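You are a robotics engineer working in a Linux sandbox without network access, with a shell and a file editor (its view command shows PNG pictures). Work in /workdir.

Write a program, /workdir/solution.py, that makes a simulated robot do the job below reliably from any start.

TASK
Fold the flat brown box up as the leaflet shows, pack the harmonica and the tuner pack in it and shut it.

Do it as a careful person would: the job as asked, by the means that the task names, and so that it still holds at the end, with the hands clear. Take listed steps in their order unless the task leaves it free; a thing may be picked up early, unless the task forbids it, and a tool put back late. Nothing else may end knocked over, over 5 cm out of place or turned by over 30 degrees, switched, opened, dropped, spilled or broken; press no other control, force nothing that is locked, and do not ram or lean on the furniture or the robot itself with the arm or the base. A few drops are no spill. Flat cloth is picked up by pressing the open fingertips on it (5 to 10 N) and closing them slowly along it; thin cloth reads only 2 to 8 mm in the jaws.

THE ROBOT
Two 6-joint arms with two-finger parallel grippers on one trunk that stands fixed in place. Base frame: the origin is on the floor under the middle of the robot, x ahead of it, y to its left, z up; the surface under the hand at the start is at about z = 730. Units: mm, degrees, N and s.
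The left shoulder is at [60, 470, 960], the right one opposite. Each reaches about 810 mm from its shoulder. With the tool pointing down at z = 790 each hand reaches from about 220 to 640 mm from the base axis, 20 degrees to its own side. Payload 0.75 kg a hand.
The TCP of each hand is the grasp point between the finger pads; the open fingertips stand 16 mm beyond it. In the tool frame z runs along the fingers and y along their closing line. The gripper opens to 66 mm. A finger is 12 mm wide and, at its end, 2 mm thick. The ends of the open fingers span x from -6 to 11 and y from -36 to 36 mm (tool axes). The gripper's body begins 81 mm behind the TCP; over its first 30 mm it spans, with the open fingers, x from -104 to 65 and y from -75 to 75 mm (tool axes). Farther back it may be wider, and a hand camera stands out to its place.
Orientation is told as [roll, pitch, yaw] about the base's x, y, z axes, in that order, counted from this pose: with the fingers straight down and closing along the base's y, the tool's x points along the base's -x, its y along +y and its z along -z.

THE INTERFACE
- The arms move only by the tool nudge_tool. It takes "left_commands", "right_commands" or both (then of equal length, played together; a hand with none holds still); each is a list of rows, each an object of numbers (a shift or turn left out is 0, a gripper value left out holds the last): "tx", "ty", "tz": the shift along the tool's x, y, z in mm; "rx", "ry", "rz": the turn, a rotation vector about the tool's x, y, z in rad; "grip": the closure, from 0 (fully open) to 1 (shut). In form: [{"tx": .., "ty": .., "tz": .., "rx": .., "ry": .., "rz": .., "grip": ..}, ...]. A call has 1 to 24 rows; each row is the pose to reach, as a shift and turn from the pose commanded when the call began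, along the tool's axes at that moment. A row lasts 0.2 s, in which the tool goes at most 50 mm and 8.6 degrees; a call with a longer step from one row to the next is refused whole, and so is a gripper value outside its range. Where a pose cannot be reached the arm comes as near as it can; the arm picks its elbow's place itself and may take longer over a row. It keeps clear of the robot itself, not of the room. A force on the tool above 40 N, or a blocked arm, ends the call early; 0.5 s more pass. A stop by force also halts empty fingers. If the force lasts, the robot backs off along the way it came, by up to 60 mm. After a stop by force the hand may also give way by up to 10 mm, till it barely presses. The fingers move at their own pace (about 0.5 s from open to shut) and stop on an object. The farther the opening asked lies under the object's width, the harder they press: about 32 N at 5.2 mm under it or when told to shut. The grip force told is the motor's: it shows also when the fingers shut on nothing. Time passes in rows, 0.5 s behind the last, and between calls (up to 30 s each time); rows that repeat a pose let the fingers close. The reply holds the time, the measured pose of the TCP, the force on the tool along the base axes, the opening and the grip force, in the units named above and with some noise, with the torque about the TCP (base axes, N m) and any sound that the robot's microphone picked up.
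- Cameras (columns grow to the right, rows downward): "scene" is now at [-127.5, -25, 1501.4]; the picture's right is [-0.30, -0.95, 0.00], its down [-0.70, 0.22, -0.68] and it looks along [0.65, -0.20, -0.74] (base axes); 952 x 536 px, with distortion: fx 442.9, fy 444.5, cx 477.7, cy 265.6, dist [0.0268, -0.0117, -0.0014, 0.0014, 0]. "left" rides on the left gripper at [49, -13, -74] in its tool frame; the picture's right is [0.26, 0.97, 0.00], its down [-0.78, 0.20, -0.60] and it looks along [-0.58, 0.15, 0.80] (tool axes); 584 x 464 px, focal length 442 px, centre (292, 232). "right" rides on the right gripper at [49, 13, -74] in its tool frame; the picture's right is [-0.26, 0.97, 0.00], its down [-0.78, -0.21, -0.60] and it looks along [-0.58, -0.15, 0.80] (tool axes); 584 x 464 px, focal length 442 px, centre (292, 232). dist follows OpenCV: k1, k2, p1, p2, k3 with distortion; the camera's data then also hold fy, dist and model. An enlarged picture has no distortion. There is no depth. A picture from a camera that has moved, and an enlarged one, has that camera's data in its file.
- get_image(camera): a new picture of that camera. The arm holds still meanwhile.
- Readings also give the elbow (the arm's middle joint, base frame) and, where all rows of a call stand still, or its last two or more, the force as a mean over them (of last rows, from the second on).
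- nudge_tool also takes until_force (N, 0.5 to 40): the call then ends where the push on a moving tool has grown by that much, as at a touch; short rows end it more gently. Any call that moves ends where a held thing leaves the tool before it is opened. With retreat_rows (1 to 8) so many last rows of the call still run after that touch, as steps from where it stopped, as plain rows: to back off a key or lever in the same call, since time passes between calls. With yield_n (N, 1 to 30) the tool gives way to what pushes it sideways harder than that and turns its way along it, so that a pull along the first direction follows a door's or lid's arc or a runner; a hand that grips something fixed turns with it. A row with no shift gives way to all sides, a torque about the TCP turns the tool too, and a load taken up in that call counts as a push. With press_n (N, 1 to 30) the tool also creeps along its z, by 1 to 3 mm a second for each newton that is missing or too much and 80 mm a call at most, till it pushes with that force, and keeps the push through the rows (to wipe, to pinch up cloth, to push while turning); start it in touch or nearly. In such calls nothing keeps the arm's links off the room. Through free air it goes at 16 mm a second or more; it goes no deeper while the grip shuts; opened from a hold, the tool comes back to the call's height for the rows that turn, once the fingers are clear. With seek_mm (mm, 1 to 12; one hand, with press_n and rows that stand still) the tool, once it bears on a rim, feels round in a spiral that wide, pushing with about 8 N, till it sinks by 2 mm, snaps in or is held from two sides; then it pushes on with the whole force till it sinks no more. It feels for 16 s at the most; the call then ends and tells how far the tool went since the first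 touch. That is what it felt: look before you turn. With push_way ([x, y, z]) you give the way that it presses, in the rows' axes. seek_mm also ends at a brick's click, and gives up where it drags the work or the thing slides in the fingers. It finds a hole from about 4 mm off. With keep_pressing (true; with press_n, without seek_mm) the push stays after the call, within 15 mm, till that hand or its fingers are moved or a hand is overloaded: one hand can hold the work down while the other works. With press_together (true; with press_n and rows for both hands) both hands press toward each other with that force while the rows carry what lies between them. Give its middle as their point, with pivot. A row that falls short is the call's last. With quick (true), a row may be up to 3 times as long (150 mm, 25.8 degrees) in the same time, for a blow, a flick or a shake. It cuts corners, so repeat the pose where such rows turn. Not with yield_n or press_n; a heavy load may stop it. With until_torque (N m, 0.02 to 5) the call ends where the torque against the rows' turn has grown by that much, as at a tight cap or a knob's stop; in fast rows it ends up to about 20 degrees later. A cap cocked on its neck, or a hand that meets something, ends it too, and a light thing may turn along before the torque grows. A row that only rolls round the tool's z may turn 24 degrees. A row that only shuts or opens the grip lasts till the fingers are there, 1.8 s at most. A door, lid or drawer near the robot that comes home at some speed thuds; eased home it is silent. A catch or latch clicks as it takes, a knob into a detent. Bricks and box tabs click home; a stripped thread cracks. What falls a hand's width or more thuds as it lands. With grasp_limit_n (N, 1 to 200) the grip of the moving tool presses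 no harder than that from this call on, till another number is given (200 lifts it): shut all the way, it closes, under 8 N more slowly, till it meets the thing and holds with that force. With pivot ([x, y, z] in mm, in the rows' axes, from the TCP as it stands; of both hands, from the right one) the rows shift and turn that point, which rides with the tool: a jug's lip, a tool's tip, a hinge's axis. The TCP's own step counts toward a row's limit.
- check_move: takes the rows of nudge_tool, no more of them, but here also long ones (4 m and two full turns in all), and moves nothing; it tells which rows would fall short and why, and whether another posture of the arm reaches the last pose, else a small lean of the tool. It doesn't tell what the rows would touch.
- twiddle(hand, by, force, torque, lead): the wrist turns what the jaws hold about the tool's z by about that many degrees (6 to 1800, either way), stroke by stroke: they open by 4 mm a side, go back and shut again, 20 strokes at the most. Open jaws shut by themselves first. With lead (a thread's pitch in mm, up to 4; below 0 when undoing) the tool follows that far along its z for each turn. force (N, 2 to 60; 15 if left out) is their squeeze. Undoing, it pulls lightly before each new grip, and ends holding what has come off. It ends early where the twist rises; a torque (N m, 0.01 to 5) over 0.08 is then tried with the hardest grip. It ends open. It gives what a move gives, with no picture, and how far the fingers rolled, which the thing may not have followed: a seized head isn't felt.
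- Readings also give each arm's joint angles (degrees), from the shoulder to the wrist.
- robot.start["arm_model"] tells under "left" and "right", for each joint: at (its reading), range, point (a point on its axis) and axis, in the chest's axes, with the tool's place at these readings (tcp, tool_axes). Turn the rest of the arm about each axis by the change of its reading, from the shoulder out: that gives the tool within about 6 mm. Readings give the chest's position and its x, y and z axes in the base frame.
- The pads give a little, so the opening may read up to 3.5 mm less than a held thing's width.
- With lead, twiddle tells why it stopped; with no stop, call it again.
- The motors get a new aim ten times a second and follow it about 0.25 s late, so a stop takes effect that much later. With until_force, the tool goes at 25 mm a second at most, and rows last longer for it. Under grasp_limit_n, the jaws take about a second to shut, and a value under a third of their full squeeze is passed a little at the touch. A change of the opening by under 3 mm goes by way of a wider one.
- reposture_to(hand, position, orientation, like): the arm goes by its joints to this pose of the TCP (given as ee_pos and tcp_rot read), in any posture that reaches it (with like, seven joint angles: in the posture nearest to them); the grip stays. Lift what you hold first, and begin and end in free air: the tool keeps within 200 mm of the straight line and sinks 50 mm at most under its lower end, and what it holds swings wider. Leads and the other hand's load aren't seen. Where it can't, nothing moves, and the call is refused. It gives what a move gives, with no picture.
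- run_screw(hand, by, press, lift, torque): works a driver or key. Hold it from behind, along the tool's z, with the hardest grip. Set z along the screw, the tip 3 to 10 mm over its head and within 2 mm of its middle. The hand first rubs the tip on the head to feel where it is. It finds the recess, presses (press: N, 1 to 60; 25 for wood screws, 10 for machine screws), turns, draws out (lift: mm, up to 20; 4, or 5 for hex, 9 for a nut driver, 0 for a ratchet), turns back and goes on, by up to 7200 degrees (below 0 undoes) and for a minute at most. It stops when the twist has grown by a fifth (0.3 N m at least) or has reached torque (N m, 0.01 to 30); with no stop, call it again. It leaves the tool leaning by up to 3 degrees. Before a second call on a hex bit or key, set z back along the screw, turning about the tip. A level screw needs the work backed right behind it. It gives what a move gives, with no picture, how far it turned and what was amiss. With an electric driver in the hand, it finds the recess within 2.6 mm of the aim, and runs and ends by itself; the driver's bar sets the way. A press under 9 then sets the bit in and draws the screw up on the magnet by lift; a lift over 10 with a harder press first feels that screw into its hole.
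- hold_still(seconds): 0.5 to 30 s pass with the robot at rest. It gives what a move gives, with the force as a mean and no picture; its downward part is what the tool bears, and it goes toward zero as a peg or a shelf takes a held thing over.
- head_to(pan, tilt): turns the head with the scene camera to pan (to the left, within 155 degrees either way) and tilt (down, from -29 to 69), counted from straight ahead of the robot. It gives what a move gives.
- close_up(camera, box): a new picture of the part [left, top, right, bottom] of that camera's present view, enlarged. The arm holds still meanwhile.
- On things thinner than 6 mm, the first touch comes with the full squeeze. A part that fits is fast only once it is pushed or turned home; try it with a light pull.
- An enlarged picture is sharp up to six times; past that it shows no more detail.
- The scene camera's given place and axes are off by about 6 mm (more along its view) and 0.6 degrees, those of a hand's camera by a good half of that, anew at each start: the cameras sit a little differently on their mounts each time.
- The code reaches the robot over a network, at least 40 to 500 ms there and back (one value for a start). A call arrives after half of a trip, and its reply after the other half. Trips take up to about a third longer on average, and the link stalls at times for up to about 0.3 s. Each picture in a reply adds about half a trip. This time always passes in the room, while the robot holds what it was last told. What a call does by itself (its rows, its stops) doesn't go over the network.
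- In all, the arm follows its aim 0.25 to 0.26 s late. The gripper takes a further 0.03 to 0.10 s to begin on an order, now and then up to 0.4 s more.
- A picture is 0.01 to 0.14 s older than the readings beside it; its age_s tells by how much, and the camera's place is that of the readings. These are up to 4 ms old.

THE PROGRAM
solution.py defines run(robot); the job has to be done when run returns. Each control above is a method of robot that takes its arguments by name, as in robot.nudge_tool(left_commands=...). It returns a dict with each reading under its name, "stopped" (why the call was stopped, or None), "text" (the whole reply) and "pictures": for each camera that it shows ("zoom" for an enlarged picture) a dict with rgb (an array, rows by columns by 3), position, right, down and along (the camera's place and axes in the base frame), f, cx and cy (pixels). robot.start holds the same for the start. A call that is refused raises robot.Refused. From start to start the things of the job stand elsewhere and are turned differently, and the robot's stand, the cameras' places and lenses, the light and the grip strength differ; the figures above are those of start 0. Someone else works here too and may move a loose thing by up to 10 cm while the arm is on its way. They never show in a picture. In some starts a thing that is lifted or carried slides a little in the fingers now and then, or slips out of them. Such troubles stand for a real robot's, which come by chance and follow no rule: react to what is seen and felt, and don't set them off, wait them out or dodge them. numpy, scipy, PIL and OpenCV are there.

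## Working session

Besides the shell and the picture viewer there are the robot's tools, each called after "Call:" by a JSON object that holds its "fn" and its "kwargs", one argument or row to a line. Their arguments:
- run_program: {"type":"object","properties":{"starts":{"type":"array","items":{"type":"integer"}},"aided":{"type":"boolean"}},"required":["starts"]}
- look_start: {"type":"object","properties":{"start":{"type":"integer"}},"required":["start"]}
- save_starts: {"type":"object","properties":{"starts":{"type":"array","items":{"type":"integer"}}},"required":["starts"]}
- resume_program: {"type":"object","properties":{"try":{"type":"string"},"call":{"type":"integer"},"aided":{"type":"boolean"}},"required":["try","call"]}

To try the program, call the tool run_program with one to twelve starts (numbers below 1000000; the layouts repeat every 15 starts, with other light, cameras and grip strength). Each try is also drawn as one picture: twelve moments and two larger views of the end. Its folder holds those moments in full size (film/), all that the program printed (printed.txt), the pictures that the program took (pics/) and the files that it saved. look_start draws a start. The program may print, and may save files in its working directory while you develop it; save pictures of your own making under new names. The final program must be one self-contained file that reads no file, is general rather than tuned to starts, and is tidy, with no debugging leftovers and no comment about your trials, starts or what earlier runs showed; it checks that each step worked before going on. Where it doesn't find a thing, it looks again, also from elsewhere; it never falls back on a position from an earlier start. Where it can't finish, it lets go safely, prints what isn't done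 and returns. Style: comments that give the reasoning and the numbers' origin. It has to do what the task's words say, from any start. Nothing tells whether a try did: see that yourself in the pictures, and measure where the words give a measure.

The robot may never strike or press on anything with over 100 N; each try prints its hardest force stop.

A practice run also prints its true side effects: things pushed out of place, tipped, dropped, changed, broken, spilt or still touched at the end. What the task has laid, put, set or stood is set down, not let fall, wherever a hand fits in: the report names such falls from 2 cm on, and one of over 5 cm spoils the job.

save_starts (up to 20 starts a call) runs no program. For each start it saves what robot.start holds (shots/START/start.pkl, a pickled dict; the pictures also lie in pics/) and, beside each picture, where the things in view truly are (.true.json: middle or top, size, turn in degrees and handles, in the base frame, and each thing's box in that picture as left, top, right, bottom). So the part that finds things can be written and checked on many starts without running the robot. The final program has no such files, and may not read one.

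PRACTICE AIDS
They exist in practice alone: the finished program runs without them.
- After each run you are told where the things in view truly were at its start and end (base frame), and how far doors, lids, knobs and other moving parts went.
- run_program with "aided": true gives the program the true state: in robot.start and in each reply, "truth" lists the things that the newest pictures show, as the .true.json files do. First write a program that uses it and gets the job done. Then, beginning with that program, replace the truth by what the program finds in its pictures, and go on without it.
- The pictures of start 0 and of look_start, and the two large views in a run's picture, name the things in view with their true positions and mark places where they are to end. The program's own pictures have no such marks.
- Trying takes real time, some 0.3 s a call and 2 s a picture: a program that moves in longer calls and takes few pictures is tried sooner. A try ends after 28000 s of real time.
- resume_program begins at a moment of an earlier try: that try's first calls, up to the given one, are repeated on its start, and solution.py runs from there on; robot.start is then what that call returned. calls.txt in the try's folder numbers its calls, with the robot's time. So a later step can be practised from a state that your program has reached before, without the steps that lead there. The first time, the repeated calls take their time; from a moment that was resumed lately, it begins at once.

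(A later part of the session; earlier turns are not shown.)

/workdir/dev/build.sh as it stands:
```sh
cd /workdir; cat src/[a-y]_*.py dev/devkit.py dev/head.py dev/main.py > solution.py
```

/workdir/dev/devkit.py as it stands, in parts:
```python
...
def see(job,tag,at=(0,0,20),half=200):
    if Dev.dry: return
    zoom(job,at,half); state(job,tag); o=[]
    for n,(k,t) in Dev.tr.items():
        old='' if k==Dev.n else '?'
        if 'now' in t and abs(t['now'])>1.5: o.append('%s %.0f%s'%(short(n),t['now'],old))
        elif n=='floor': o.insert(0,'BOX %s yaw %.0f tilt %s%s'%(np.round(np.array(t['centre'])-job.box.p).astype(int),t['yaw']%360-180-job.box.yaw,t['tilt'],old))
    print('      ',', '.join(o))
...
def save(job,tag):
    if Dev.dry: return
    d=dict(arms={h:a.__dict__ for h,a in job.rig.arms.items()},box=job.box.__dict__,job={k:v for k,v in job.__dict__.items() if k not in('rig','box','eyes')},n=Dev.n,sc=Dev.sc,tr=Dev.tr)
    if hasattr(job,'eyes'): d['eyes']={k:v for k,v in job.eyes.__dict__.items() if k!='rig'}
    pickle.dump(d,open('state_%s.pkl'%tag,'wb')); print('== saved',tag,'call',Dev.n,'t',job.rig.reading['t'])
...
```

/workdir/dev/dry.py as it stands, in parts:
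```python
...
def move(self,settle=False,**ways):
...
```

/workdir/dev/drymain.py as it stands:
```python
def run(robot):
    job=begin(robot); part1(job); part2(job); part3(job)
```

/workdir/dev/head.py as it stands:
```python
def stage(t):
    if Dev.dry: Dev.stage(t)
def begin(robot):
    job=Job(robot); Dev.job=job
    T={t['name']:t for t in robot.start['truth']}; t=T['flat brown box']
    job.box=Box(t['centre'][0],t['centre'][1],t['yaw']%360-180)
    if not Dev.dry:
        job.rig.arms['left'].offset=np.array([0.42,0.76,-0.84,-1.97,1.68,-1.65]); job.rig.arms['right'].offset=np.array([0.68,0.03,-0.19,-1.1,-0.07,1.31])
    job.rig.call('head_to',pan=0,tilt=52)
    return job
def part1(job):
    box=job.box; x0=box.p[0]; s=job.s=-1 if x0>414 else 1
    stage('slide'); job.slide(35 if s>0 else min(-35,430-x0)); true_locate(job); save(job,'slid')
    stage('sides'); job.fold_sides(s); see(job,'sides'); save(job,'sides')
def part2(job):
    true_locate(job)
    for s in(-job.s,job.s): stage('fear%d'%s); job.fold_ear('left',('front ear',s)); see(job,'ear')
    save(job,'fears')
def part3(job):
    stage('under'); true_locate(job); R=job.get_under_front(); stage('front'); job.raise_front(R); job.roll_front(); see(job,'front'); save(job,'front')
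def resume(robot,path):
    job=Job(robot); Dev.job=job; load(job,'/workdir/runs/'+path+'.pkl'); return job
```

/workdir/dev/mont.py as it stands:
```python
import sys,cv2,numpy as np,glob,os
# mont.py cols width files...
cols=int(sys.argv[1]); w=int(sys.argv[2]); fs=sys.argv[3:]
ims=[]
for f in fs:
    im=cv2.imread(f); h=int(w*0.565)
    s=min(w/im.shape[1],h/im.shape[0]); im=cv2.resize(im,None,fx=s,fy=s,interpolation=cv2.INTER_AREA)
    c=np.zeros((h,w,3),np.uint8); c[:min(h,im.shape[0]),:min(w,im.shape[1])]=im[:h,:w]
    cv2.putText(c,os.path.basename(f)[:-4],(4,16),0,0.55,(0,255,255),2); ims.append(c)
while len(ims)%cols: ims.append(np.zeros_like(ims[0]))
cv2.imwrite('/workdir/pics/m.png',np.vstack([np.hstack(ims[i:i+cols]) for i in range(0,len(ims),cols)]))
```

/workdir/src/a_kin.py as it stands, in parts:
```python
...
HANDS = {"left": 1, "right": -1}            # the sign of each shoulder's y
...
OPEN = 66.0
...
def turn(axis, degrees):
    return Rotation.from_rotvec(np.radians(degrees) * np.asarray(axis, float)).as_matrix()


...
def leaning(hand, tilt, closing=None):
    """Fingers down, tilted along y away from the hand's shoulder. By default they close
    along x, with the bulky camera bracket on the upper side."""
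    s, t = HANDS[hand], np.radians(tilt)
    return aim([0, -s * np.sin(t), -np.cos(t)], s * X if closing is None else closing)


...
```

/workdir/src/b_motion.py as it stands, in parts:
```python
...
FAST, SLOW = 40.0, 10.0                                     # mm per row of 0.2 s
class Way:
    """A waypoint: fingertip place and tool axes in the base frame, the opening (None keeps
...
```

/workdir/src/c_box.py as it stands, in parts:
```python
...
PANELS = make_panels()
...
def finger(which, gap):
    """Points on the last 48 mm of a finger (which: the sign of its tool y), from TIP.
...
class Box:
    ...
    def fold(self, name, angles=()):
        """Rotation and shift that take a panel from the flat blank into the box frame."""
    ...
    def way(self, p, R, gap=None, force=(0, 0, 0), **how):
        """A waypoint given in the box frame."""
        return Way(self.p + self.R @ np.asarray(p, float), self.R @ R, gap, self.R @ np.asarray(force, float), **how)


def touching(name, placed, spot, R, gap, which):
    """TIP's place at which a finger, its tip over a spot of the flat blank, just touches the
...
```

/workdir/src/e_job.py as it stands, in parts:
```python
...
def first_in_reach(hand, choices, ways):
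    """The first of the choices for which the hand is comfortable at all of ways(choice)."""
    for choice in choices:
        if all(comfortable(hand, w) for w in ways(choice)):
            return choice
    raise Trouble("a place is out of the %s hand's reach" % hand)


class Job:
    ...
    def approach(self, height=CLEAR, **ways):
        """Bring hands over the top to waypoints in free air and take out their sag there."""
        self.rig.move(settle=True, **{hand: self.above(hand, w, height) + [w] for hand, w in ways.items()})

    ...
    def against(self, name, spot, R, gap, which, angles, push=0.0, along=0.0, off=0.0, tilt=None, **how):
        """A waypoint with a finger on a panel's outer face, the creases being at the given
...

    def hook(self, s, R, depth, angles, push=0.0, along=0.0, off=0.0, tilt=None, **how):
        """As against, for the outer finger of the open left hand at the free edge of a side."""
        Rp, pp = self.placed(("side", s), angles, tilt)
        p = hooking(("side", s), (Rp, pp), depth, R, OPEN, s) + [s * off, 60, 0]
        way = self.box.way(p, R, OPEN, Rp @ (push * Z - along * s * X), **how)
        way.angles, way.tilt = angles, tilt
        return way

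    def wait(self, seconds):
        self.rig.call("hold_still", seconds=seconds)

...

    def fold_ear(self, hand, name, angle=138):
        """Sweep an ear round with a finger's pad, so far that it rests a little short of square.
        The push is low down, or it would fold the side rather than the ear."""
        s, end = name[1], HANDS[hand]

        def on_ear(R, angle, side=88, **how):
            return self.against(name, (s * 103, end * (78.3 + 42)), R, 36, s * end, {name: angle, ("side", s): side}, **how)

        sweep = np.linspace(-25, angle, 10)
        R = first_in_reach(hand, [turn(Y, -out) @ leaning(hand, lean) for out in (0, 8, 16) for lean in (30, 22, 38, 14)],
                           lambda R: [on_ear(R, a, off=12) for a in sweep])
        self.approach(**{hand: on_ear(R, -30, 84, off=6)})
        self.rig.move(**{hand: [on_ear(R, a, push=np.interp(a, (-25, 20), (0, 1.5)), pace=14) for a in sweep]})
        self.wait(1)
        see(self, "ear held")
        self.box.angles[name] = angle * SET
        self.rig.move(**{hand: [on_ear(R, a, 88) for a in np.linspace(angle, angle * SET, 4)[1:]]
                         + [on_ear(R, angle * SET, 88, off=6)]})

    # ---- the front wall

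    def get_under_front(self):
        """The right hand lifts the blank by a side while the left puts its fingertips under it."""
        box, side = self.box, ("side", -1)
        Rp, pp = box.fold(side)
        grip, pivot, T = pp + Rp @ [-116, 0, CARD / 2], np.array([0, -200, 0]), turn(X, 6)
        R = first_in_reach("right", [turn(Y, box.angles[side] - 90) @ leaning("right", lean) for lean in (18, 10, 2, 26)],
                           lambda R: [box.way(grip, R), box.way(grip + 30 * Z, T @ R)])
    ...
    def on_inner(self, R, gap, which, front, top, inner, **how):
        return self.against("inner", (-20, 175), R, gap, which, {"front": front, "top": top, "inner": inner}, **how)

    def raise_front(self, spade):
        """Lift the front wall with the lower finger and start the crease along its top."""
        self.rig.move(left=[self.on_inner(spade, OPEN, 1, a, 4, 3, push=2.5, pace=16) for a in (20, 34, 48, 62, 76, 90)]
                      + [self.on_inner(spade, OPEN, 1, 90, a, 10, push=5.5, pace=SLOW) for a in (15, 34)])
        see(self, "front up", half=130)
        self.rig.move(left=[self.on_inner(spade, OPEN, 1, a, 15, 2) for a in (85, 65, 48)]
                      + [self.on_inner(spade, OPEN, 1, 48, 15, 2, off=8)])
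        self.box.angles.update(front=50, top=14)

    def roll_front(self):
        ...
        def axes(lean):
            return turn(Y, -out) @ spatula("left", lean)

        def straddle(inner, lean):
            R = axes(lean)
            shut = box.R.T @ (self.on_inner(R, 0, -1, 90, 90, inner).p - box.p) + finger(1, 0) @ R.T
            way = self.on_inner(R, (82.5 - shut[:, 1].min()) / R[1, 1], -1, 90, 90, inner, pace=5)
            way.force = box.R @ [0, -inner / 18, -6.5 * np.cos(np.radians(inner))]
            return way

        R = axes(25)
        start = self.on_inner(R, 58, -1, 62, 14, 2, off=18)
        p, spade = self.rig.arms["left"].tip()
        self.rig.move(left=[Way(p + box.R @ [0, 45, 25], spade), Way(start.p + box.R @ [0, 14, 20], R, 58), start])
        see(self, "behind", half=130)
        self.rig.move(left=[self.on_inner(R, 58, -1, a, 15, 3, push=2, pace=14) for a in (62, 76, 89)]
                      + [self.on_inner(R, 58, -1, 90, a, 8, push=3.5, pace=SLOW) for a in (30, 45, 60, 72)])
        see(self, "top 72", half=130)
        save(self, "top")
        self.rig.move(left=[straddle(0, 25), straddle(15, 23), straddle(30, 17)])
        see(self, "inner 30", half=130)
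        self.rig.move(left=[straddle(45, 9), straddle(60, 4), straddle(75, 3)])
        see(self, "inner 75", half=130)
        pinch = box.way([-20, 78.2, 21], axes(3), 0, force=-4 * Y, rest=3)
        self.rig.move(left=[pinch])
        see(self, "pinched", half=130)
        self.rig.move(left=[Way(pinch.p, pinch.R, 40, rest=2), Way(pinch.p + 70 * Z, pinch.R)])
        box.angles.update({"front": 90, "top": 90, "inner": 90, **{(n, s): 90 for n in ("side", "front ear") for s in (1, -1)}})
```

```bash
cd /workdir && cat runs/027_start0/printed.txt; python3 dev/mont.py 3 620 runs/027_start0/pics/*.png; ls start0/pics shots/0/pics pics | head -80
```

```text
51 90s front up: L[-19 32 107] e[1 1 -1] F[-2 5 5] g65 R[39 -15  6] e[1 -4 -1] F[-2 -2 26] g0
       BOX [0 0 1] yaw -0 tilt 0, bear- -21, side- 78, wing+ 2?, bear+ -26, fear- 102, side+ 80, front 93, fear+ 104, inner 13, top 25
54 93s behind: L[-19 170 69] e[1 4 -2] F[-3 2 2] g58 R[39 -14  6] e[1 -4 0] F[-2 -2 25] g0
       BOX [1 0 1] yaw 1 tilt 0, bear- -21, side- 78, wing+ 2?, bear+ -26, fear- 75, side+ 80, front 45, fear+ 77, top 9
56 96s top 72: L[-19 74 45] e[2 6 -6] F[-3 5 1] g58 R[39 -14  6] e[2 -4 -1] F[-2 -3 26] g0
       BOX [1 0 1] yaw 1 tilt 0, bear- -21, side- 78, wing+ 2?, bear+ -26, fear- 82, side+ 80, front 64, fear+ 83, top 9
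== saved top call 56 t 96.2
58 98s inner 30: L[-16 73 24] e[4 9 -9] F[-4 7 4] g40 R[39 -14  6] e[2 -4 -1] F[-2 -4 26] g0
       BOX [1 0 1] yaw 1 tilt 0, bear- -21, side- 78, wing+ 2?, bear+ -26, fear- 84, side+ 80, front 70, fear+ 85, top 9
60 100s inner 75: L[-16 77 21] e[5 3 -1] F[-2 7 6] g18 R[39 -14  6] e[2 -4 -1] F[-3 -2 27] g0
       BOX [1 0 1] yaw 1 tilt 0, bear- -21, side- 78, wing+ 2?, bear+ -26, fear- 88, side+ 80, front 86, fear+ 89, inner -4, top 2
62 102s pinched: L[-15 83 21] e[5 5 0] F[2 4 3] g2 R[39 -15  6] e[2 -4 -1] F[-3 -5 28] g0
       BOX [1 0 1] yaw 1 tilt 0, bear- -22, side- 78, wing+ 2?, bear+ -26, fear- 89, side+ 80, front 89, fear+ 89, inner -3, top 4
64 103s front: L[-17 83 88] e[3 4 -3] F[1 0 -2] g40 R[39 -15  6] e[2 -4 -1] F[-4 -3 26] g0
       BOX [1 0 1] yaw 1 tilt 0, bear- -22, side- 78, wing+ 2?, bear+ -26, fear- 85, side+ 80, front 73, fear+ 86, inner 2, top 10
== saved front call 64 t 103.3
pics:
all.png
m.png
top.png

shots/0/pics:
000_left.json
000_left.png
000_left.true.json
000_right.json
000_right.png
000_right.true.json
000_scene.json
000_scene.png
000_scene.true.json

start0/pics:
000_left.json
000_left.png
000_right.json
000_right.png
000_scene.json
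000_scene.png
```

View /workdir/pics/m.png

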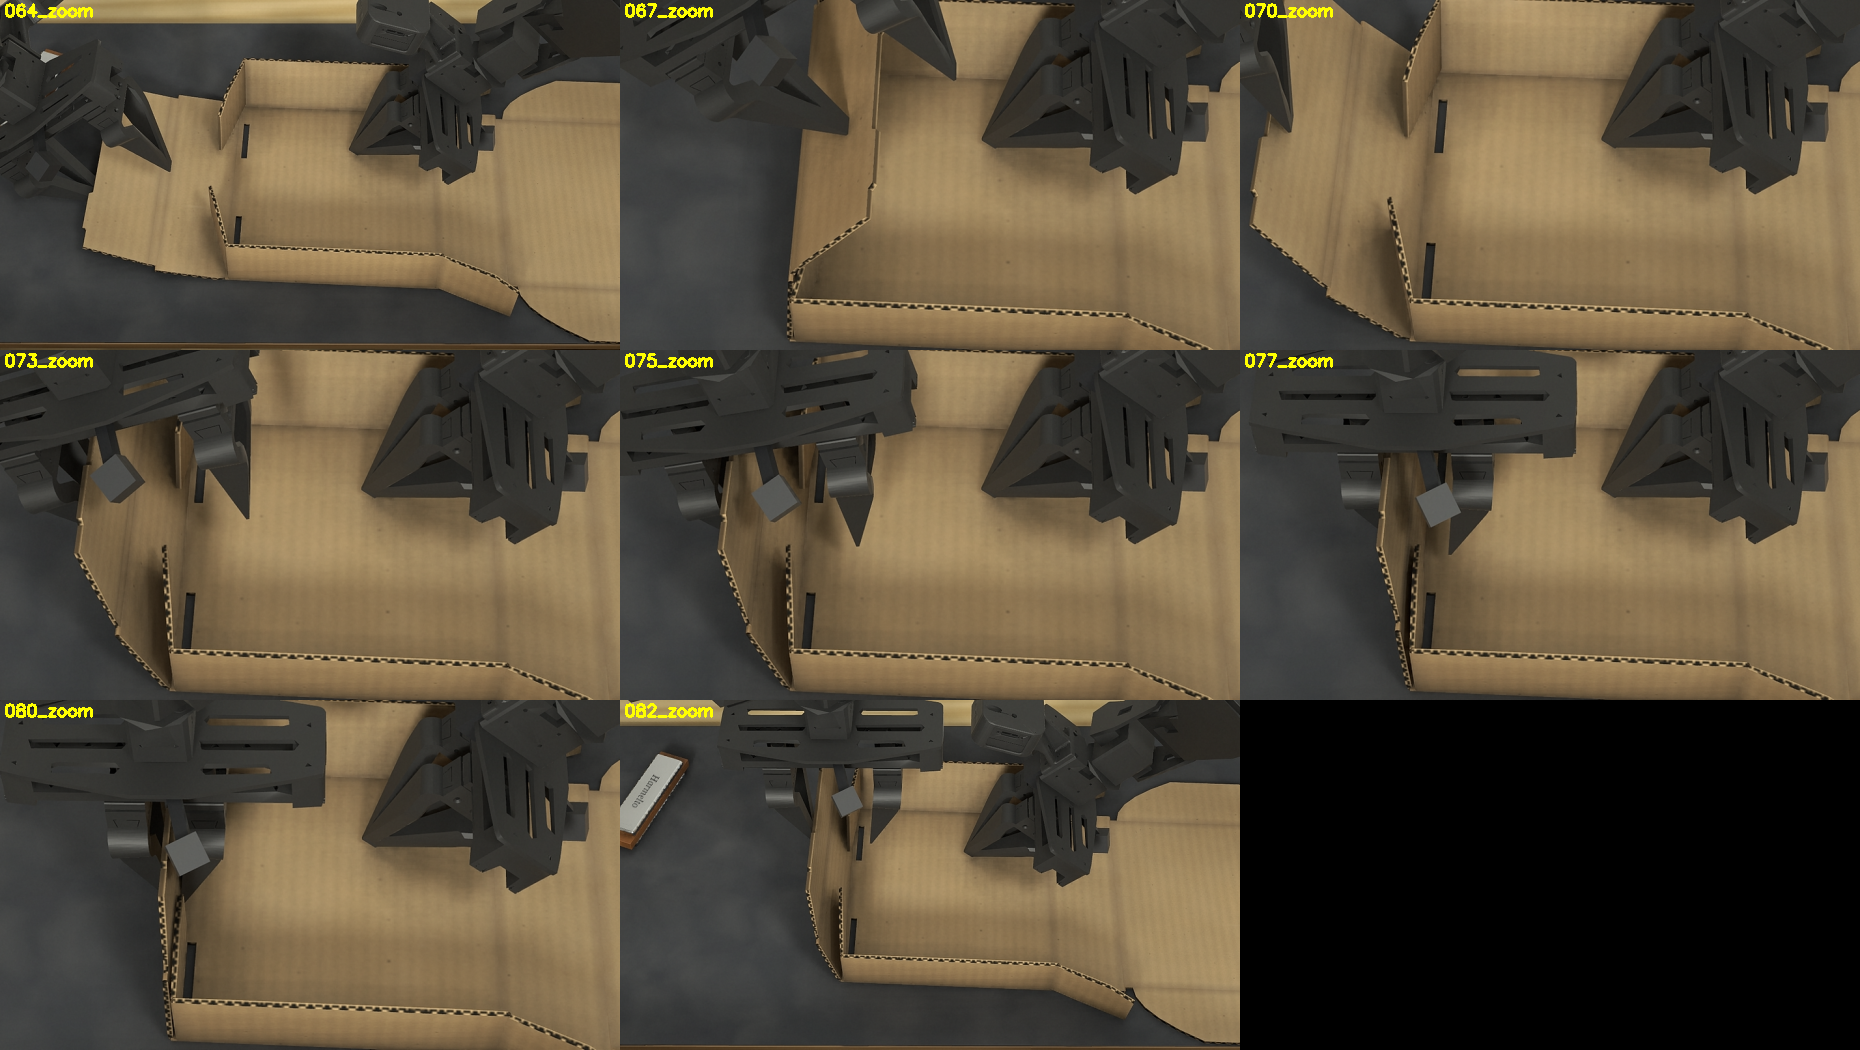

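View /workdir/start0/pics/000_scene.png

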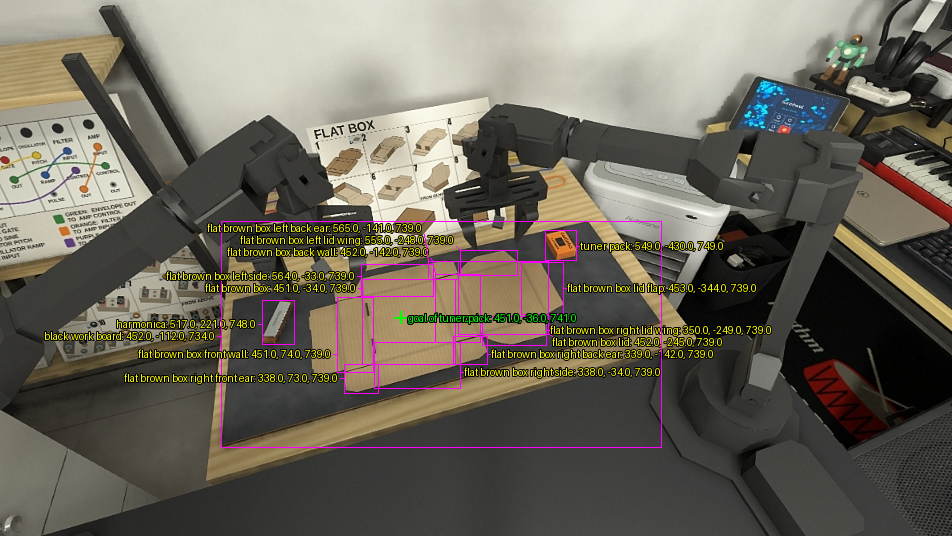

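```bash
cd /workdir && python3 - <<'E'
s=open('src/e_job.py').read()
s=s.replace("self.box.angles.update(front=50, top=14)","self.box.angles.update(front=45, top=9)")
s=s.replace("start = self.on_inner(R, 58, -1, 62, 14, 2, off=18)","start = self.on_inner(R, 58, -1, 42, 8, 0, off=16)")
s=s.replace("Way(p + box.R @ [0, 45, 25], spade), Way(start.p + box.R @ [0, 14, 20], R, 58), start])","Way(p + box.R @ [0, 50, 25], spade), Way(start.p + box.R @ [0, 8, 30], R, 58), start])")
s=s.replace("[self.on_inner(R, 58, -1, a, 15, 3, push=2, pace=14) for a in (62, 76, 89)]","[self.on_inner(R, 58, -1, a, 10, 2, push=2, pace=14) for a in (45, 60, 75, 89)]")
open('src/e_job.py','w').write(s)
E
python3 dev/dry.py 0 front; sh dev/build.sh
```

```text
layout 0 time 100
   front: L/finger/fear- -2
```

Call:
{"fn": "resume_program", "kwargs": {
  "try": "026_start0",
  "call": 49,
  "aided": true
}}

```text
start 0: the program ran to its end; ended at 105 s after 15 calls; force stops 0; side effects: gear box is still touched; picture: runs/028_start0/film.png
truly, at the start (base frame, mm): flat brown box middle [451.0, -34.0, 739.0], turned -180.0 degrees; harmonica middle [517.0, 221.0, 748.0], turned 159.0 degrees; flat brown box inside top [451.0, -36.0, 741.0], turned -180.0 degrees; tuner pack middle [549.0, -430.0, 749.0], turned 180.0 degrees; flat brown box right lid wing middle [350.0, -249.0, 739.0], turned to 0.0 degrees (shut 90.0, open 0.0); flat brown box right back ear middle [339.0, -142.0, 739.0], turned to 0.0 degrees (shut 90.0, open 0.0); flat brown box lid middle [452.0, -245.0, 739.0], turned to 0.0 degrees (shut 90.0, open 0.0); flat brown box back wall middle [452.0, -142.0, 739.0], turned to -0.0 degrees (shut 90.0, open 0.0); black work board middle [452.0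, -112.0, 734.0], turned -90.0 degrees; flat brown box right side middle [338.0, -34.0, 739.0], turned to -0.0 degrees (shut 90.0, open 0.0); flat brown box lid flap middle [453.0, -344.0, 739.0], turned to 0.0 degrees (shut 90.0, open 0.0); flat brown box left lid wing middle [555.0, -248.0, 739.0], turned to 0.0 degrees (shut 90.0, open 0.0); flat brown box left back ear middle [565.0, -141.0, 739.0], turned to 0.0 degrees (shut 90.0, open 0.0); flat brown box right front ear middle [338.0, 73.0, 739.0], turned to -0.0 degrees (shut 90.0, open 0.0); flat brown box left side middle [564.0, -33.0, 739.0], turned to -0.0 degrees (shut 90.0, open 0.0); flat brown box front wall middle [451.0, 74.0, 739.0], turned to -0.0 degrees (shut 90.0, open 0.0)
truly, at the end (base frame, mm): flat brown box middle [425.0, -36.0, 739.0], turned 178.0 degrees; harmonica middle [517.0, 221.0, 748.0], turned 159.0 degrees; flat brown box inside top [425.0, -38.0, 741.0], turned 178.0 degrees; tuner pack middle [549.0, -430.0, 749.0], turned 180.0 degrees; flat brown box inner wall middle [429.0, 62.0, 806.0], turned to 61.6 degrees (shut 90.0, open 0.0); flat brown box left side middle [513.0, -40.0, 766.0], turned to 86.9 degrees (shut 90.0, open 0.0); black work board middle [452.0, -112.0, 734.0], turned -90.0 degrees; flat brown box wall top middle [430.0, 80.0, 784.0], turned to 22.0 degrees (shut 90.0, open 0.0); flat brown box front wall middle [429.0, 62.0, 760.0], turned to 50.7 degrees (shut 90.0, open 0.0); flat brown box right front ear middle [370.0, 47.0, 768.0], turned to 84.7 degrees (shut 90.0, open 0.0); flat brown box back wall middle [421.0, -144.0, 739.0], turned to 0.2 degrees (shut 90.0, open 0.0); flat brown box left back ear middle [522.0, -145.0, 765.0], turned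 to -25.6 degrees (shut 90.0, open 0.0); flat brown box left front ear middle [487.0, 42.0, 768.0], turned to 84.8 degrees (shut 90.0, open 0.0); flat brown box right side middle [338.0, -33.0, 766.0], turned to 86.9 degrees (shut 90.0, open 0.0); flat brown box right back ear middle [323.0, -138.0, 765.0], turned to -21.3 degrees (shut 90.0, open 0.0); flat brown box lid middle [417.0, -247.0, 740.0], turned to -0.2 degrees (shut 90.0, open 0.0)
truly, parts that move: flat brown box right lid wing turns from 90 (shut) to 0 (open) degrees: 0 at the start, 0 to 0 on the way, 0 at the end; flat brown box right back ear turns from 90 (shut) to 0 (open) degrees: 0 at the start, -21.3 to 0 on the way, -21.3 at the end; flat brown box lid turns from 90 (shut) to 0 (open) degrees: 0 at the start, -0.2 to 0 on the way, -0.2 at the end; flat brown box back wall turns from 90 (shut) to 0 (open) degrees: -0 at the start, -0 to 0.2 on the way, 0.2 at the end; flat brown box right side turns from 90 (shut) to 0 (open) degrees: -0 at the start, -0 to 86.9 on the way, 86.9 at the end; flat brown box lid flap turns from 90 (shut) to 0 (open) degrees: 0 at the start, 0 to 0 on the way, 0 at the end; flat brown box left lid wing turns from 90 (shut) to 0 (open) degrees: 0 at the start, 0 to 0 on the way, 0 at the end; flat brown box left back ear turns from 90 (shut) to 0 (open) degrees: 0 at the start, -26.1 to 0 on the way, -25.6 at the end
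51 90s front up: L[-19 32 107] e[1 1 -1] F[-2 5 5] g65 R[39 -15  6] e[1 -4 -1] F[-2 -2 26] g0
       BOX [0 0 1] yaw -0 tilt 0, bear- -21, side- 78, wing+ 2?, bear+ -26, fear- 102, side+ 80, front 93, fear+ 104, inner 13, top 25
54 93s behind: L[-20 206 31] e[0 5 -2] F[-3 1 2] g58 R[39 -14  6] e[1 -4 0] F[-2 -2 26] g0
       BOX [1 0 1] yaw 1 tilt 0, bear- -21, side- 78, wing+ 2?, bear+ -26, fear- 75, side+ 80, front 45, fear+ 77, top 9
56 97s top 72: L[-19 70 51] e[1 1 0] F[-5 7 10] g58 R[39 -14  6] e[2 -4 -1] F[-1 -2 24] g0
       BOX [1 0 1] yaw 1 tilt 0, bear- -21, side- 80, wing+ 2?, bear+ -26, fear- 104, side+ 80, front 93, fear+ 104, inner 34, top 44
== saved top call 56 t 97.1
58 99s inner 30: L[-17 63 47] e[3 -1 14] F[-12 17 25] g41 R[39 -15  6] e[2 -4 -1] F[-1 -1 24] g0
       BOX [1 0 1] yaw 1 tilt 0, bear- -21, side- 81, wing+ 2?, bear+ -26, fear- 101, side+ 81, front 92, fear+ 101, inner 73, top 26
60 101s inner 75: L[-13 73 35] e[7 -1 14] F[-5 11 19] g21 R[40 -15  6] e[2 -5 -1] F[-4 -4 28] g0
       BOX [1 0 1] yaw 1 tilt 0, bear- -21, side- 85, wing+ 2?, bear+ -26, fear- 91, side+ 86, front 90, fear+ 91, inner 112, top 34
62 103s pinched: L[-13 76 34] e[7 -3 13] F[-3 8 12] g15 R[40 -15  6] e[3 -5 -1] F[-3 -4 28] g0
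       BOX [1 0 1] yaw 1 tilt 0, bear- -21, side- 86, wing+ 2?, bear+ -26, fear- 90, side+ 86, front 90, fear+ 90, inner 116, top 42
64 105s front: L[-18 80 89] e[2 2 -2] F[2 0 -3] g40 R[40 -15  6] e[2 -4 0] F[-2 -4 27] g0
       BOX [1 0 1] yaw 1 tilt 0, bear- -21, side- 87, wing+ 2?, bear+ -26, fear- 85, side+ 87, front 51, fear+ 85, inner 62, top 22
== saved front call 64 t 104.6
```

```bash
cd /workdir && python3 dev/mont.py 3 620 $(ls runs/028_start0/pics/*.png | tail -6)
```

```text
(no output)
```

View /workdir/pics/m.png

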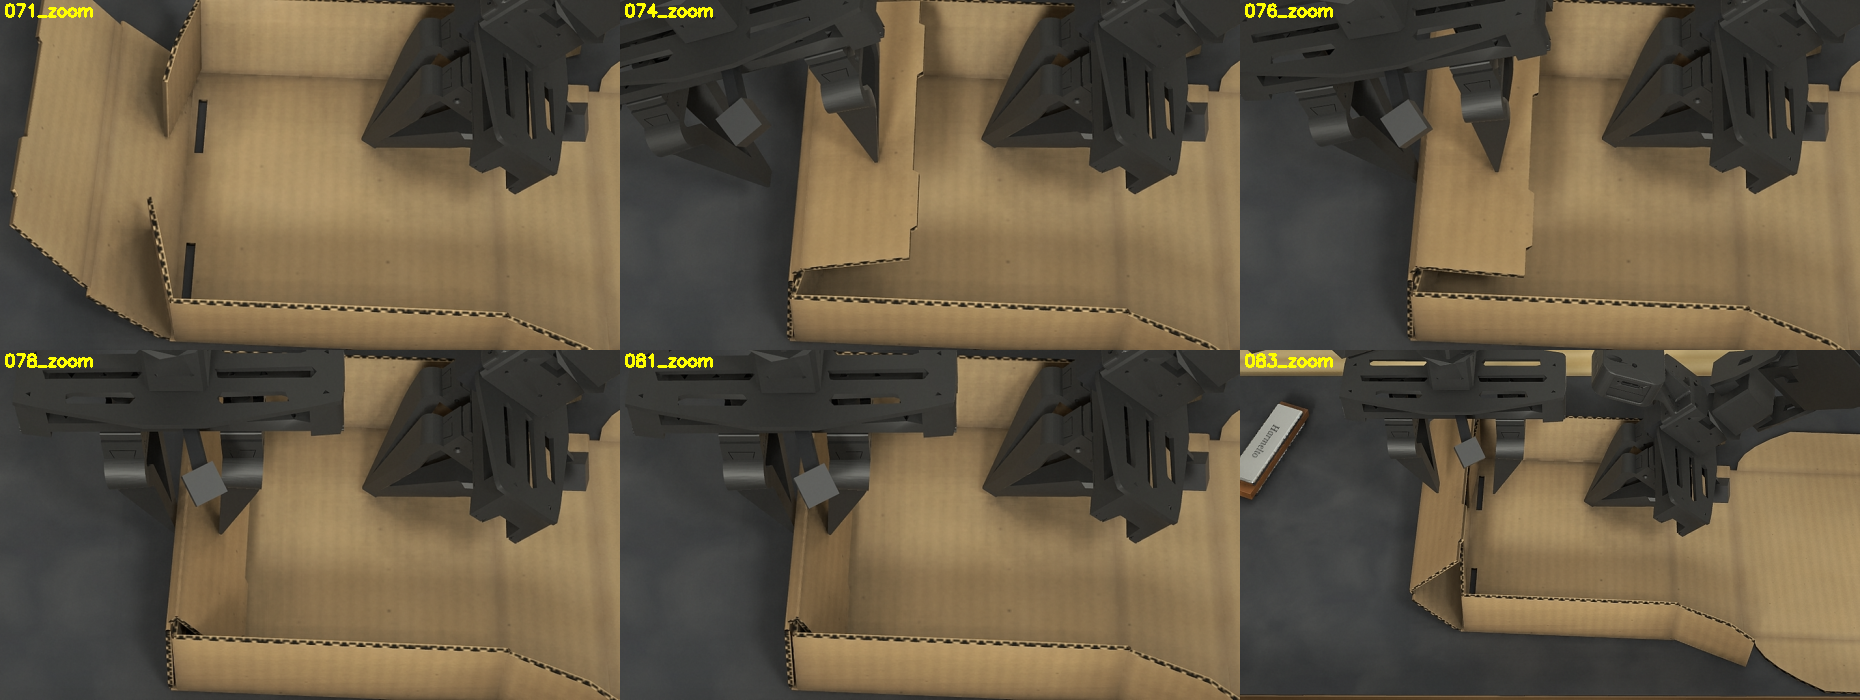

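```bash
cd /workdir && python3 - <<'E'
s=open('src/e_job.py').read()
a=s.index("    def hook(self"); 
s=s[:a]+'''    def astride(self, name, spot, R, which, angles, wall, clear=0.0, **how):
        """As against, with the other finger that far behind the outer face of a wall, so
        that the wall takes none of the push."""
        (Rp, pp), (_, outward, _, outline) = self.box.fold(wall, angles), PANELS[wall]
        shut = touching(name, self.box.fold(name, angles), spot, R, 0, which)
        points, apart = (shut + finger(-which, 0) @ R.T - pp) @ Rp, -which * R[:, 1] @ Rp
        gap = OPEN
        for _ in range(2):
            height = (points + gap * apart) @ outward
            low = height < max(max(np.array(outline) @ outward[:2]), height.min() + 1)
            gap = min(OPEN, (points[low, 2].max() + clear) / -apart[2])
        return self.against(name, spot, R, gap, which, angles, **how)

'''+s[a:]
a=s.index("    def fold_ear(self"); b=s.index("    # ---- the front wall")
s=s[:a]+'''    def fold_ear(self, hand, name, deepest=160):
        """Sweep an ear in with one finger's pad, then take it on the other's and pinch it
        towards its side, so far that it springs back square. The first push is low down,
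        or it would fold the side rather than the ear."""
        s, end = name[1], HANDS[hand]
        side, outer = ("side", s), s * end

        def swept(R, angle, **how):
            return self.against(name, (s * 103, end * 120), R, 36, outer, {name: angle, side: 89}, **how)

        def pinched(R, angle, **how):
            return self.astride(name, (s * 112, end * 120), R, -outer, {name: angle, side: 92}, side,
                                np.interp(angle, (90, 130), (10, 0)), **how)

        R = first_in_reach(hand, [turn(Y, -out) @ leaning(hand, lean) for out in (0, 8, 16) for lean in (30, 22, 38, 14)],
                           lambda R: [swept(R, -30, off=10), swept(R, 100), pinched(R, 45, off=12), pinched(R, deepest)])
        self.approach(**{hand: swept(R, -32, off=7)})
        start = pinched(R, 42, off=12)
        back = swept(R, 45, off=5)
        self.rig.move(**{hand: [swept(R, a, push=np.interp(a, (-25, 20), (0, 1.5)), pace=14) for a in np.linspace(-25, 100, 8)]
                         + [swept(R, 72), back, Way(back.p + self.box.R @ [0, end * 32, 0], R=back.R),
                            Way(start.p + self.box.R @ [0, end * 20, 0], start.R, OPEN), start]})
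        see(self, "ear swept")
        self.rig.move(**{hand: [pinched(R, a, push=0.7, pace=12) for a in np.linspace(50, deepest, 8)]})
        self.wait(1)
        see(self, "ear held")
        self.box.angles[name] = 88
        self.rig.move(**{hand: [pinched(R, a) for a in (140, 120, 100, 85)] + [pinched(R, 85, off=6)]})

'''+s[b:]
a=s.index("        def straddle(inner, lean):"); b=s.index("        R = axes(25)")
s=s[:a]+'''        def straddle(total):
            top, R = min(90, 0.56 * total), axes(np.interp(total, (95, 150), (25, 3)))
            return self.astride("inner", (-20, 175 + total / 60), R, -1, {"front": 90, "top": top, "inner": total - top},
                                "front", pace=6, push=4)

'''+s[b:]
a=s.index("        self.rig.move(left=[self.on_inner(R, 58, -1, a, 10, 2"); b=s.index("        pinch = box.way(")
s=s[:a]+'''        self.rig.move(left=[self.on_inner(R, 58, -1, a, 10, 2, push=2, pace=14) for a in (45, 60, 75, 89)]
                      + [self.on_inner(R, 58, -1, 90, 0.6 * a, 0.4 * a, push=3.5, pace=SLOW) for a in (30, 45, 60, 75)])
        see(self, "top 75", half=130)
        save(self, "top")
        self.rig.move(left=[straddle(a) for a in (90, 105, 120)])
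        see(self, "total 120", half=130)
        self.rig.move(left=[straddle(a) for a in (135, 150, 165)])
        see(self, "total 165", half=130)
'''+s[b:]
s=s.replace("push=5.5, pace=SLOW) for a in (15, 34)]","push=5.5, pace=SLOW) for a in (15, 30)]")
open('src/e_job.py','w').write(s)
E
cat > dev/main.py <<'E'
def run(robot):
    job=resume(robot,'025_start0/state_sides')
    part2(job); part3(job)
E
python3 dev/dry.py 0,13 fear,front; sh dev/build.sh
```

```text
layout 0 time 108
   fear1: L/finger/fear+ -13
   fear-1: L/finger/fear- -13
   front: L/jump -56, L/finger/fear- -3
layout 13 time 109
   fear1: L/finger/fear+ -13
   fear-1: L/finger/fear- -13
   front: L/jump -62, L/finger/fear- -3
```

```bash
cd /workdir && python3 - <<'E'
s=open('src/e_job.py').read()
s=s.replace("        start = pinched(R, 42, off=12)\n","        self.box.angles[name] = 50\n        start = pinched(R, 42, off=12)\n")
open('src/e_job.py','w').write(s)
E
python3 dev/dry.py 0,13 fear,under,front; sh dev/build.sh
```

```text
layout 0 time 108
   fear1: L/finger/fear+ -13
   fear-1: L/finger/fear- -13
   under: R/finger/side- -13
   front: L/finger/fear- -3
layout 13 time 109
   fear1: L/finger/fear+ -13
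   fear-1: L/finger/fear- -13
   under: R/finger/side- -13
   front: L/finger/fear- -3
```

Call:
{"fn": "resume_program", "kwargs": {
  "try": "025_start0",
  "call": 26,
  "aided": true
}}

```text
start 0: the program crashed; ended at 112 s after 37 calls; force stops 0; side effects: gear box is still touched; gear box front is still touched; gear box inner is still touched; picture: runs/029_start0/film.png
truly, at the start (base frame, mm): flat brown box middle [451.0, -34.0, 739.0], turned -180.0 degrees; harmonica middle [517.0, 221.0, 748.0], turned 159.0 degrees; flat brown box inside top [451.0, -36.0, 741.0], turned -180.0 degrees; tuner pack middle [549.0, -430.0, 749.0], turned 180.0 degrees; flat brown box right lid wing middle [350.0, -249.0, 739.0], turned to 0.0 degrees (shut 90.0, open 0.0); flat brown box right back ear middle [339.0, -142.0, 739.0], turned to 0.0 degrees (shut 90.0, open 0.0); flat brown box lid middle [452.0, -245.0, 739.0], turned to 0.0 degrees (shut 90.0, open 0.0); flat brown box back wall middle [452.0, -142.0, 739.0], turned to -0.0 degrees (shut 90.0, open 0.0); black work board middle [452.0, -112.0, 734.0], turned -90.0 degrees; flat brown box right side middle [338.0, -34.0, 739.0], turned to -0.0 degrees (shut 90.0, open 0.0); flat brown box lid flap middle [453.0, -344.0, 739.0], turned to 0.0 degrees (shut 90.0, open 0.0); flat brown box left lid wing middle [555.0, -248.0, 739.0], turned to 0.0 degrees (shut 90.0, open 0.0); flat brown box left back ear middle [565.0, -141.0, 739.0], turned to 0.0 degrees (shut 90.0, open 0.0); flat brown box right front ear middle [338.0, 73.0, 739.0], turned to -0.0 degrees (shut 90.0, open 0.0); flat brown box left side middle [564.0, -33.0, 739.0], turned to -0.0 degrees (shut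 90.0, open 0.0); flat brown box front wall middle [451.0, 74.0, 739.0], turned to -0.0 degrees (shut 90.0, open 0.0)
truly, at the end (base frame, mm): flat brown box middle [424.0, -35.0, 740.0], turned 178.0 degrees; harmonica middle [517.0, 221.0, 748.0], turned 159.0 degrees; flat brown box inside top [424.0, -36.0, 741.0], turned 178.0 degrees; tuner pack middle [549.0, -430.0, 749.0], turned 180.0 degrees; flat brown box wall top middle [427.0, 44.0, 792.0], turned to 96.5 degrees (shut 90.0, open 0.0); flat brown box inner wall middle [427.0, 31.0, 768.0], turned to 61.6 degrees (shut 90.0, open 0.0); flat brown box front wall middle [428.0, 47.0, 767.0], turned to 88.8 degrees (shut 90.0, open 0.0); flat brown box right front ear middle [370.0, 46.0, 766.0], turned to 89.5 degrees (shut 90.0, open 0.0); flat brown box left side middle [510.0, -38.0, 766.0], turned to 90.1 degrees (shut 90.0, open 0.0); black work board middle [452.0, -112.0, 734.0], turned -90.0 degrees; flat brown box left front ear middle [484.0, 41.0, 766.0], turned to 89.6 degrees (shut 90.0, open 0.0); flat brown box back wall middle [419.0, -143.0, 739.0], turned to 0.1 degrees (shut 90.0, open 0.0); flat brown box left back ear middle [519.0, -143.0, 766.0], turned to -26.0 degrees (shut 90.0, open 0.0); flat brown box right side middle [338.0, -31.0, 766.0], turned to 90.0 degrees (shut 90.0, open 0.0); flat brown box right back ear middle [323.0, -136.0, 766.0], turned to -21.2 degrees (shut 90.0, open 0.0); flat brown box lid middle [415.0, -246.0, 739.0], turned to -0.0 degrees (shut 90.0, open 0.0)
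truly, parts that move: flat brown box right lid wing turns from 90 (shut) to 0 (open) degrees: 0 at the start, 0 to 0 on the way, 0 at the end; flat brown box right back ear turns from 90 (shut) to 0 (open) degrees: 0 at the start, -21.3 to 0 on the way, -21.2 at the end; flat brown box lid turns from 90 (shut) to 0 (open) degrees: 0 at the start, -0.1 to 0 on the way, -0 at the end; flat brown box back wall turns from 90 (shut) to 0 (open) degrees: -0 at the start, -0 to 2 on the way, 0.1 at the end; flat brown box right side turns from 90 (shut) to 0 (open) degrees: -0 at the start, -0 to 90.7 on the way, 90 at the end; flat brown box lid flap turns from 90 (shut) to 0 (open) degrees: 0 at the start, 0 to 0 on the way, 0 at the end; flat brown box left lid wing turns from 90 (shut) to 0 (open) degrees: 0 at the start, 0 to 0 on the way, 0 at the end; flat brown box left back ear turns from 90 (shut) to 0 (open) degrees: 0 at the start, -26.1 to 0 on the way, -26 at the end
 back 2, side- 84, wing+ 2?, bear+ -26, fear- 87, side+ 84, fear+ 88
52 95s under: L[-20 148 33] e[0 0 -1] F[-1 2 1] g66 R[41 -20  6] e[1 -5 -1] F[-6 -6 28] g0
       BOX [ 2 -4  1] yaw -1 tilt 0, bear- -21, side- 85, wing+ 2?, bear+ -26, fear- 87, side+ 84, front 10, fear+ 88, inner 4, top 5
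== saved under call 53 t 95.0
55 99s front up: L[-20 33 108] e[0 0 -2] F[-2 6 4] g66 R[39 -15  6] e[1 -5 -1] F[-5 -5 27] g0
       BOX [0 0 1] yaw -0 tilt 0, bear- -21, side- 85, wing+ 2?, bear+ -26, fear- 95, side+ 84, front 91, fear+ 94, inner 13, top 27
58 102s behind: L[-21 201 33] e[-1 0 1] F[-2 2 1] g58 R[39 -15  6] e[1 -5 -1] F[-5 -5 28] g0
       BOX [1 1 1] yaw 1 tilt 0, bear- -21, side- 85, wing+ 2?, bear+ -26, fear- 87, side+ 84, front 45, fear+ 88, top 10
60 107s top 75: L[-22 71 56] e[-2 0 -1] F[-3 4 4] g58 R[39 -15  6] e[1 -4 -1] F[-4 -4 26] g0
       BOX [1 1 1] yaw 1 tilt 0, bear- -21, side- 85, wing+ 2?, bear+ -26, fear- 96, side+ 84, front 91, fear+ 96, inner 12, top 58
== saved top call 60 t 106.8
62 109s total 120: L[-20 67 32] e[0 4 -3] F[-4 3 4] g42 R[40 -15  6] e[1 -4 -1] F[-4 -5 27] g0
       BOX [1 1 1] yaw 1 tilt 0, bear- -21, side- 88, wing+ 2?, bear+ -26, fear- 93, side+ 88, front 90, fear+ 93, inner 40, top 80
STOP 63 stopped in row 6 (left hand): the held thing left the tool; the commanded pose is now the measured one
Traceback (most recent call last):
  File "solution.py", line 696, in run
    part2(job); part3(job)
                ~~~~~^^^^^
  File "solution.py", line 691, in part3
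    stage('under'); true_locate(job); R=job.get_under_front(); stage('front'); job.raise_front(R); job.roll_front(); see(job,'front'); save(job,'front')
                                                                                                   ~~~~~~~~~~~~~~^^
  File "solution.py", line 607, in roll_front
    self.rig.move(left=[straddle(a) for a in (135, 150, 165)])
    ~~~~~~~~~~~~~^^^^^^^^^^^^^^^^^^^^^^^^^^^^^^^^^^^^^^^^^^^^^
  File "solution.py", line 209, in move
    self.send(rows[first:first + 24])
    ~~~~~~~~~^^^^^^^^^^^^^^^^^^^^^^^^
  File "solution.py", line 228, in send
    raise Trouble(reply["stopped"])
<run_path>.Trouble: stopped in row 6 (left hand): the held thing left the tool; the commanded pose is now the measured one
```

```bash
cd /workdir && head -32 runs/029_start0/printed.txt; tail -5 runs/029_start0/calls.txt | cut -c1-200; python3 dev/mont.py 3 620 $(ls runs/029_start0/pics/*.png | tail -16 | head -6)
```

```text
30 61s ear swept: L[88 121 27] e[-2 -2 0] F[-3 2 1] g33 R[-2 -29  6] e[1 -3 -1] F[0 0 24] g0
       BOX [0 0 1] yaw -0 tilt 0, bear- -21, side- 89, wing+ 2?, bear+ -26, fear- -21, side+ 88, fear+ 49
33 65s ear held: L[81 41 28] e[3 1 1] F[-5 5 0] g18 R[-2 -29  6] e[1 -3 -1] F[0 0 22] g0
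       BOX [0 0 1] yaw -0 tilt 0, bear- -21, side- 89, wing+ 2?, bear+ -26, fear- -21, side+ 84, fear+ 162
35 67s ear: L[70 91 28] e[-1 -3 2] F[6 -4 -2] g52 R[-2 -29  6] e[1 -3 -1] F[-1 -1 24] g0
       BOX [0 0 1] yaw -0 tilt 0, bear- -21, side- 89, wing+ 2?, bear+ -26, fear- -21, side+ 84, fear+ 88
38 74s ear swept: L[-90 124 25] e[-1 1 -2] F[-3 3 1] g33 R[-2 -29  6] e[1 -3 -1] F[0 0 23] g0
       BOX [0 0 1] yaw -0 tilt 0, bear- -21, side- 88, wing+ 2?, bear+ -26, fear- 46, side+ 84, fear+ 88
41 78s ear held: L[-80 40 23] e[-2 0 -4] F[-2 4 2] g19 R[-1 -29  6] e[2 -3 -1] F[0 0 23] g0
       BOX [0 0 1] yaw -0 tilt 0, bear- -21, side- 90, wing+ 2?, bear+ -26, fear- 160, side+ 84, fear+ 88
43 80s ear: L[-72 91 25] e[-1 -2 0] F[3 -4 -3] g53 R[-1 -29  6] e[2 -3 -1] F[0 0 24] g0
       BOX [0 0 1] yaw -0 tilt 0, bear- -21, side- 86, wing+ 2?, bear+ -26, fear- 87, side+ 84, fear+ 88
== saved fears call 43 t 80.3
48 88s lifted: L[-20 186 31] e[0 -2 -3] F[-2 1 2] g66 R[-86 -5 58] e[2 -1 0] F[4 4 -3] g2
       BOX [ 3 -1 23] yaw -0 tilt 6, bear- -21, back 2, side- 84, wing+ 2?, bear+ -26, fear- 87, side+ 84, fear+ 88
52 95s under: L[-20 148 33] e[0 0 -1] F[-1 2 1] g66 R[41 -20  6] e[1 -5 -1] F[-6 -6 28] g0
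       BOX [ 2 -4  1] yaw -1 tilt 0, bear- -21, side- 85, wing+ 2?, bear+ -26, fear- 87, side+ 84, front 10, fear+ 88, inner 4, top 5
== saved under call 53 t 95.0
55 99s front up: L[-20 33 108] e[0 0 -2] F[-2 6 4] g66 R[39 -15  6] e[1 -5 -1] F[-5 -5 27] g0
       BOX [0 0 1] yaw -0 tilt 0, bear- -21, side- 85, wing+ 2?, bear+ -26, fear- 95, side+ 84, front 91, fear+ 94, inner 13, top 27
58 102s behind: L[-21 201 33] e[-1 0 1] F[-2 2 1] g58 R[39 -15  6] e[1 -5 -1] F[-5 -5 28] g0
       BOX [1 1 1] yaw 1 tilt 0, bear- -21, side- 85, wing+ 2?, bear+ -26, fear- 87, side+ 84, front 45, fear+ 88, top 10
60 107s top 75: L[-22 71 56] e[-2 0 -1] F[-3 4 4] g58 R[39 -15  6] e[1 -4 -1] F[-4 -4 26] g0
       BOX [1 1 1] yaw 1 tilt 0, bear- -21, side- 85, wing+ 2?, bear+ -26, fear- 96, side+ 84, front 91, fear+ 96, inner 12, top 58
== saved top call 60 t 106.8
62 109s total 120: L[-20 67 32] e[0 4 -3] F[-4 3 4] g42 R[40 -15  6] e[1 -4 -1] F[-4 -5 27] g0
       BOX [1 1 1] yaw 1 tilt 0, bear- -21, side- 88, wing+ 2?, bear+ -26, fear- 93, side+ 88, front 90, fear+ 93, inner 40, top 80
STOP 63 stopped in row 6 (left hand): the held thing left the tool; the commanded pose is now the measured one
Traceback (most recent call last):
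59 106.8 s nudge_tool
60 106.9 s close_up
61 109.2 s nudge_tool
62 109.3 s close_up
63 111.5 s nudge_tool
```

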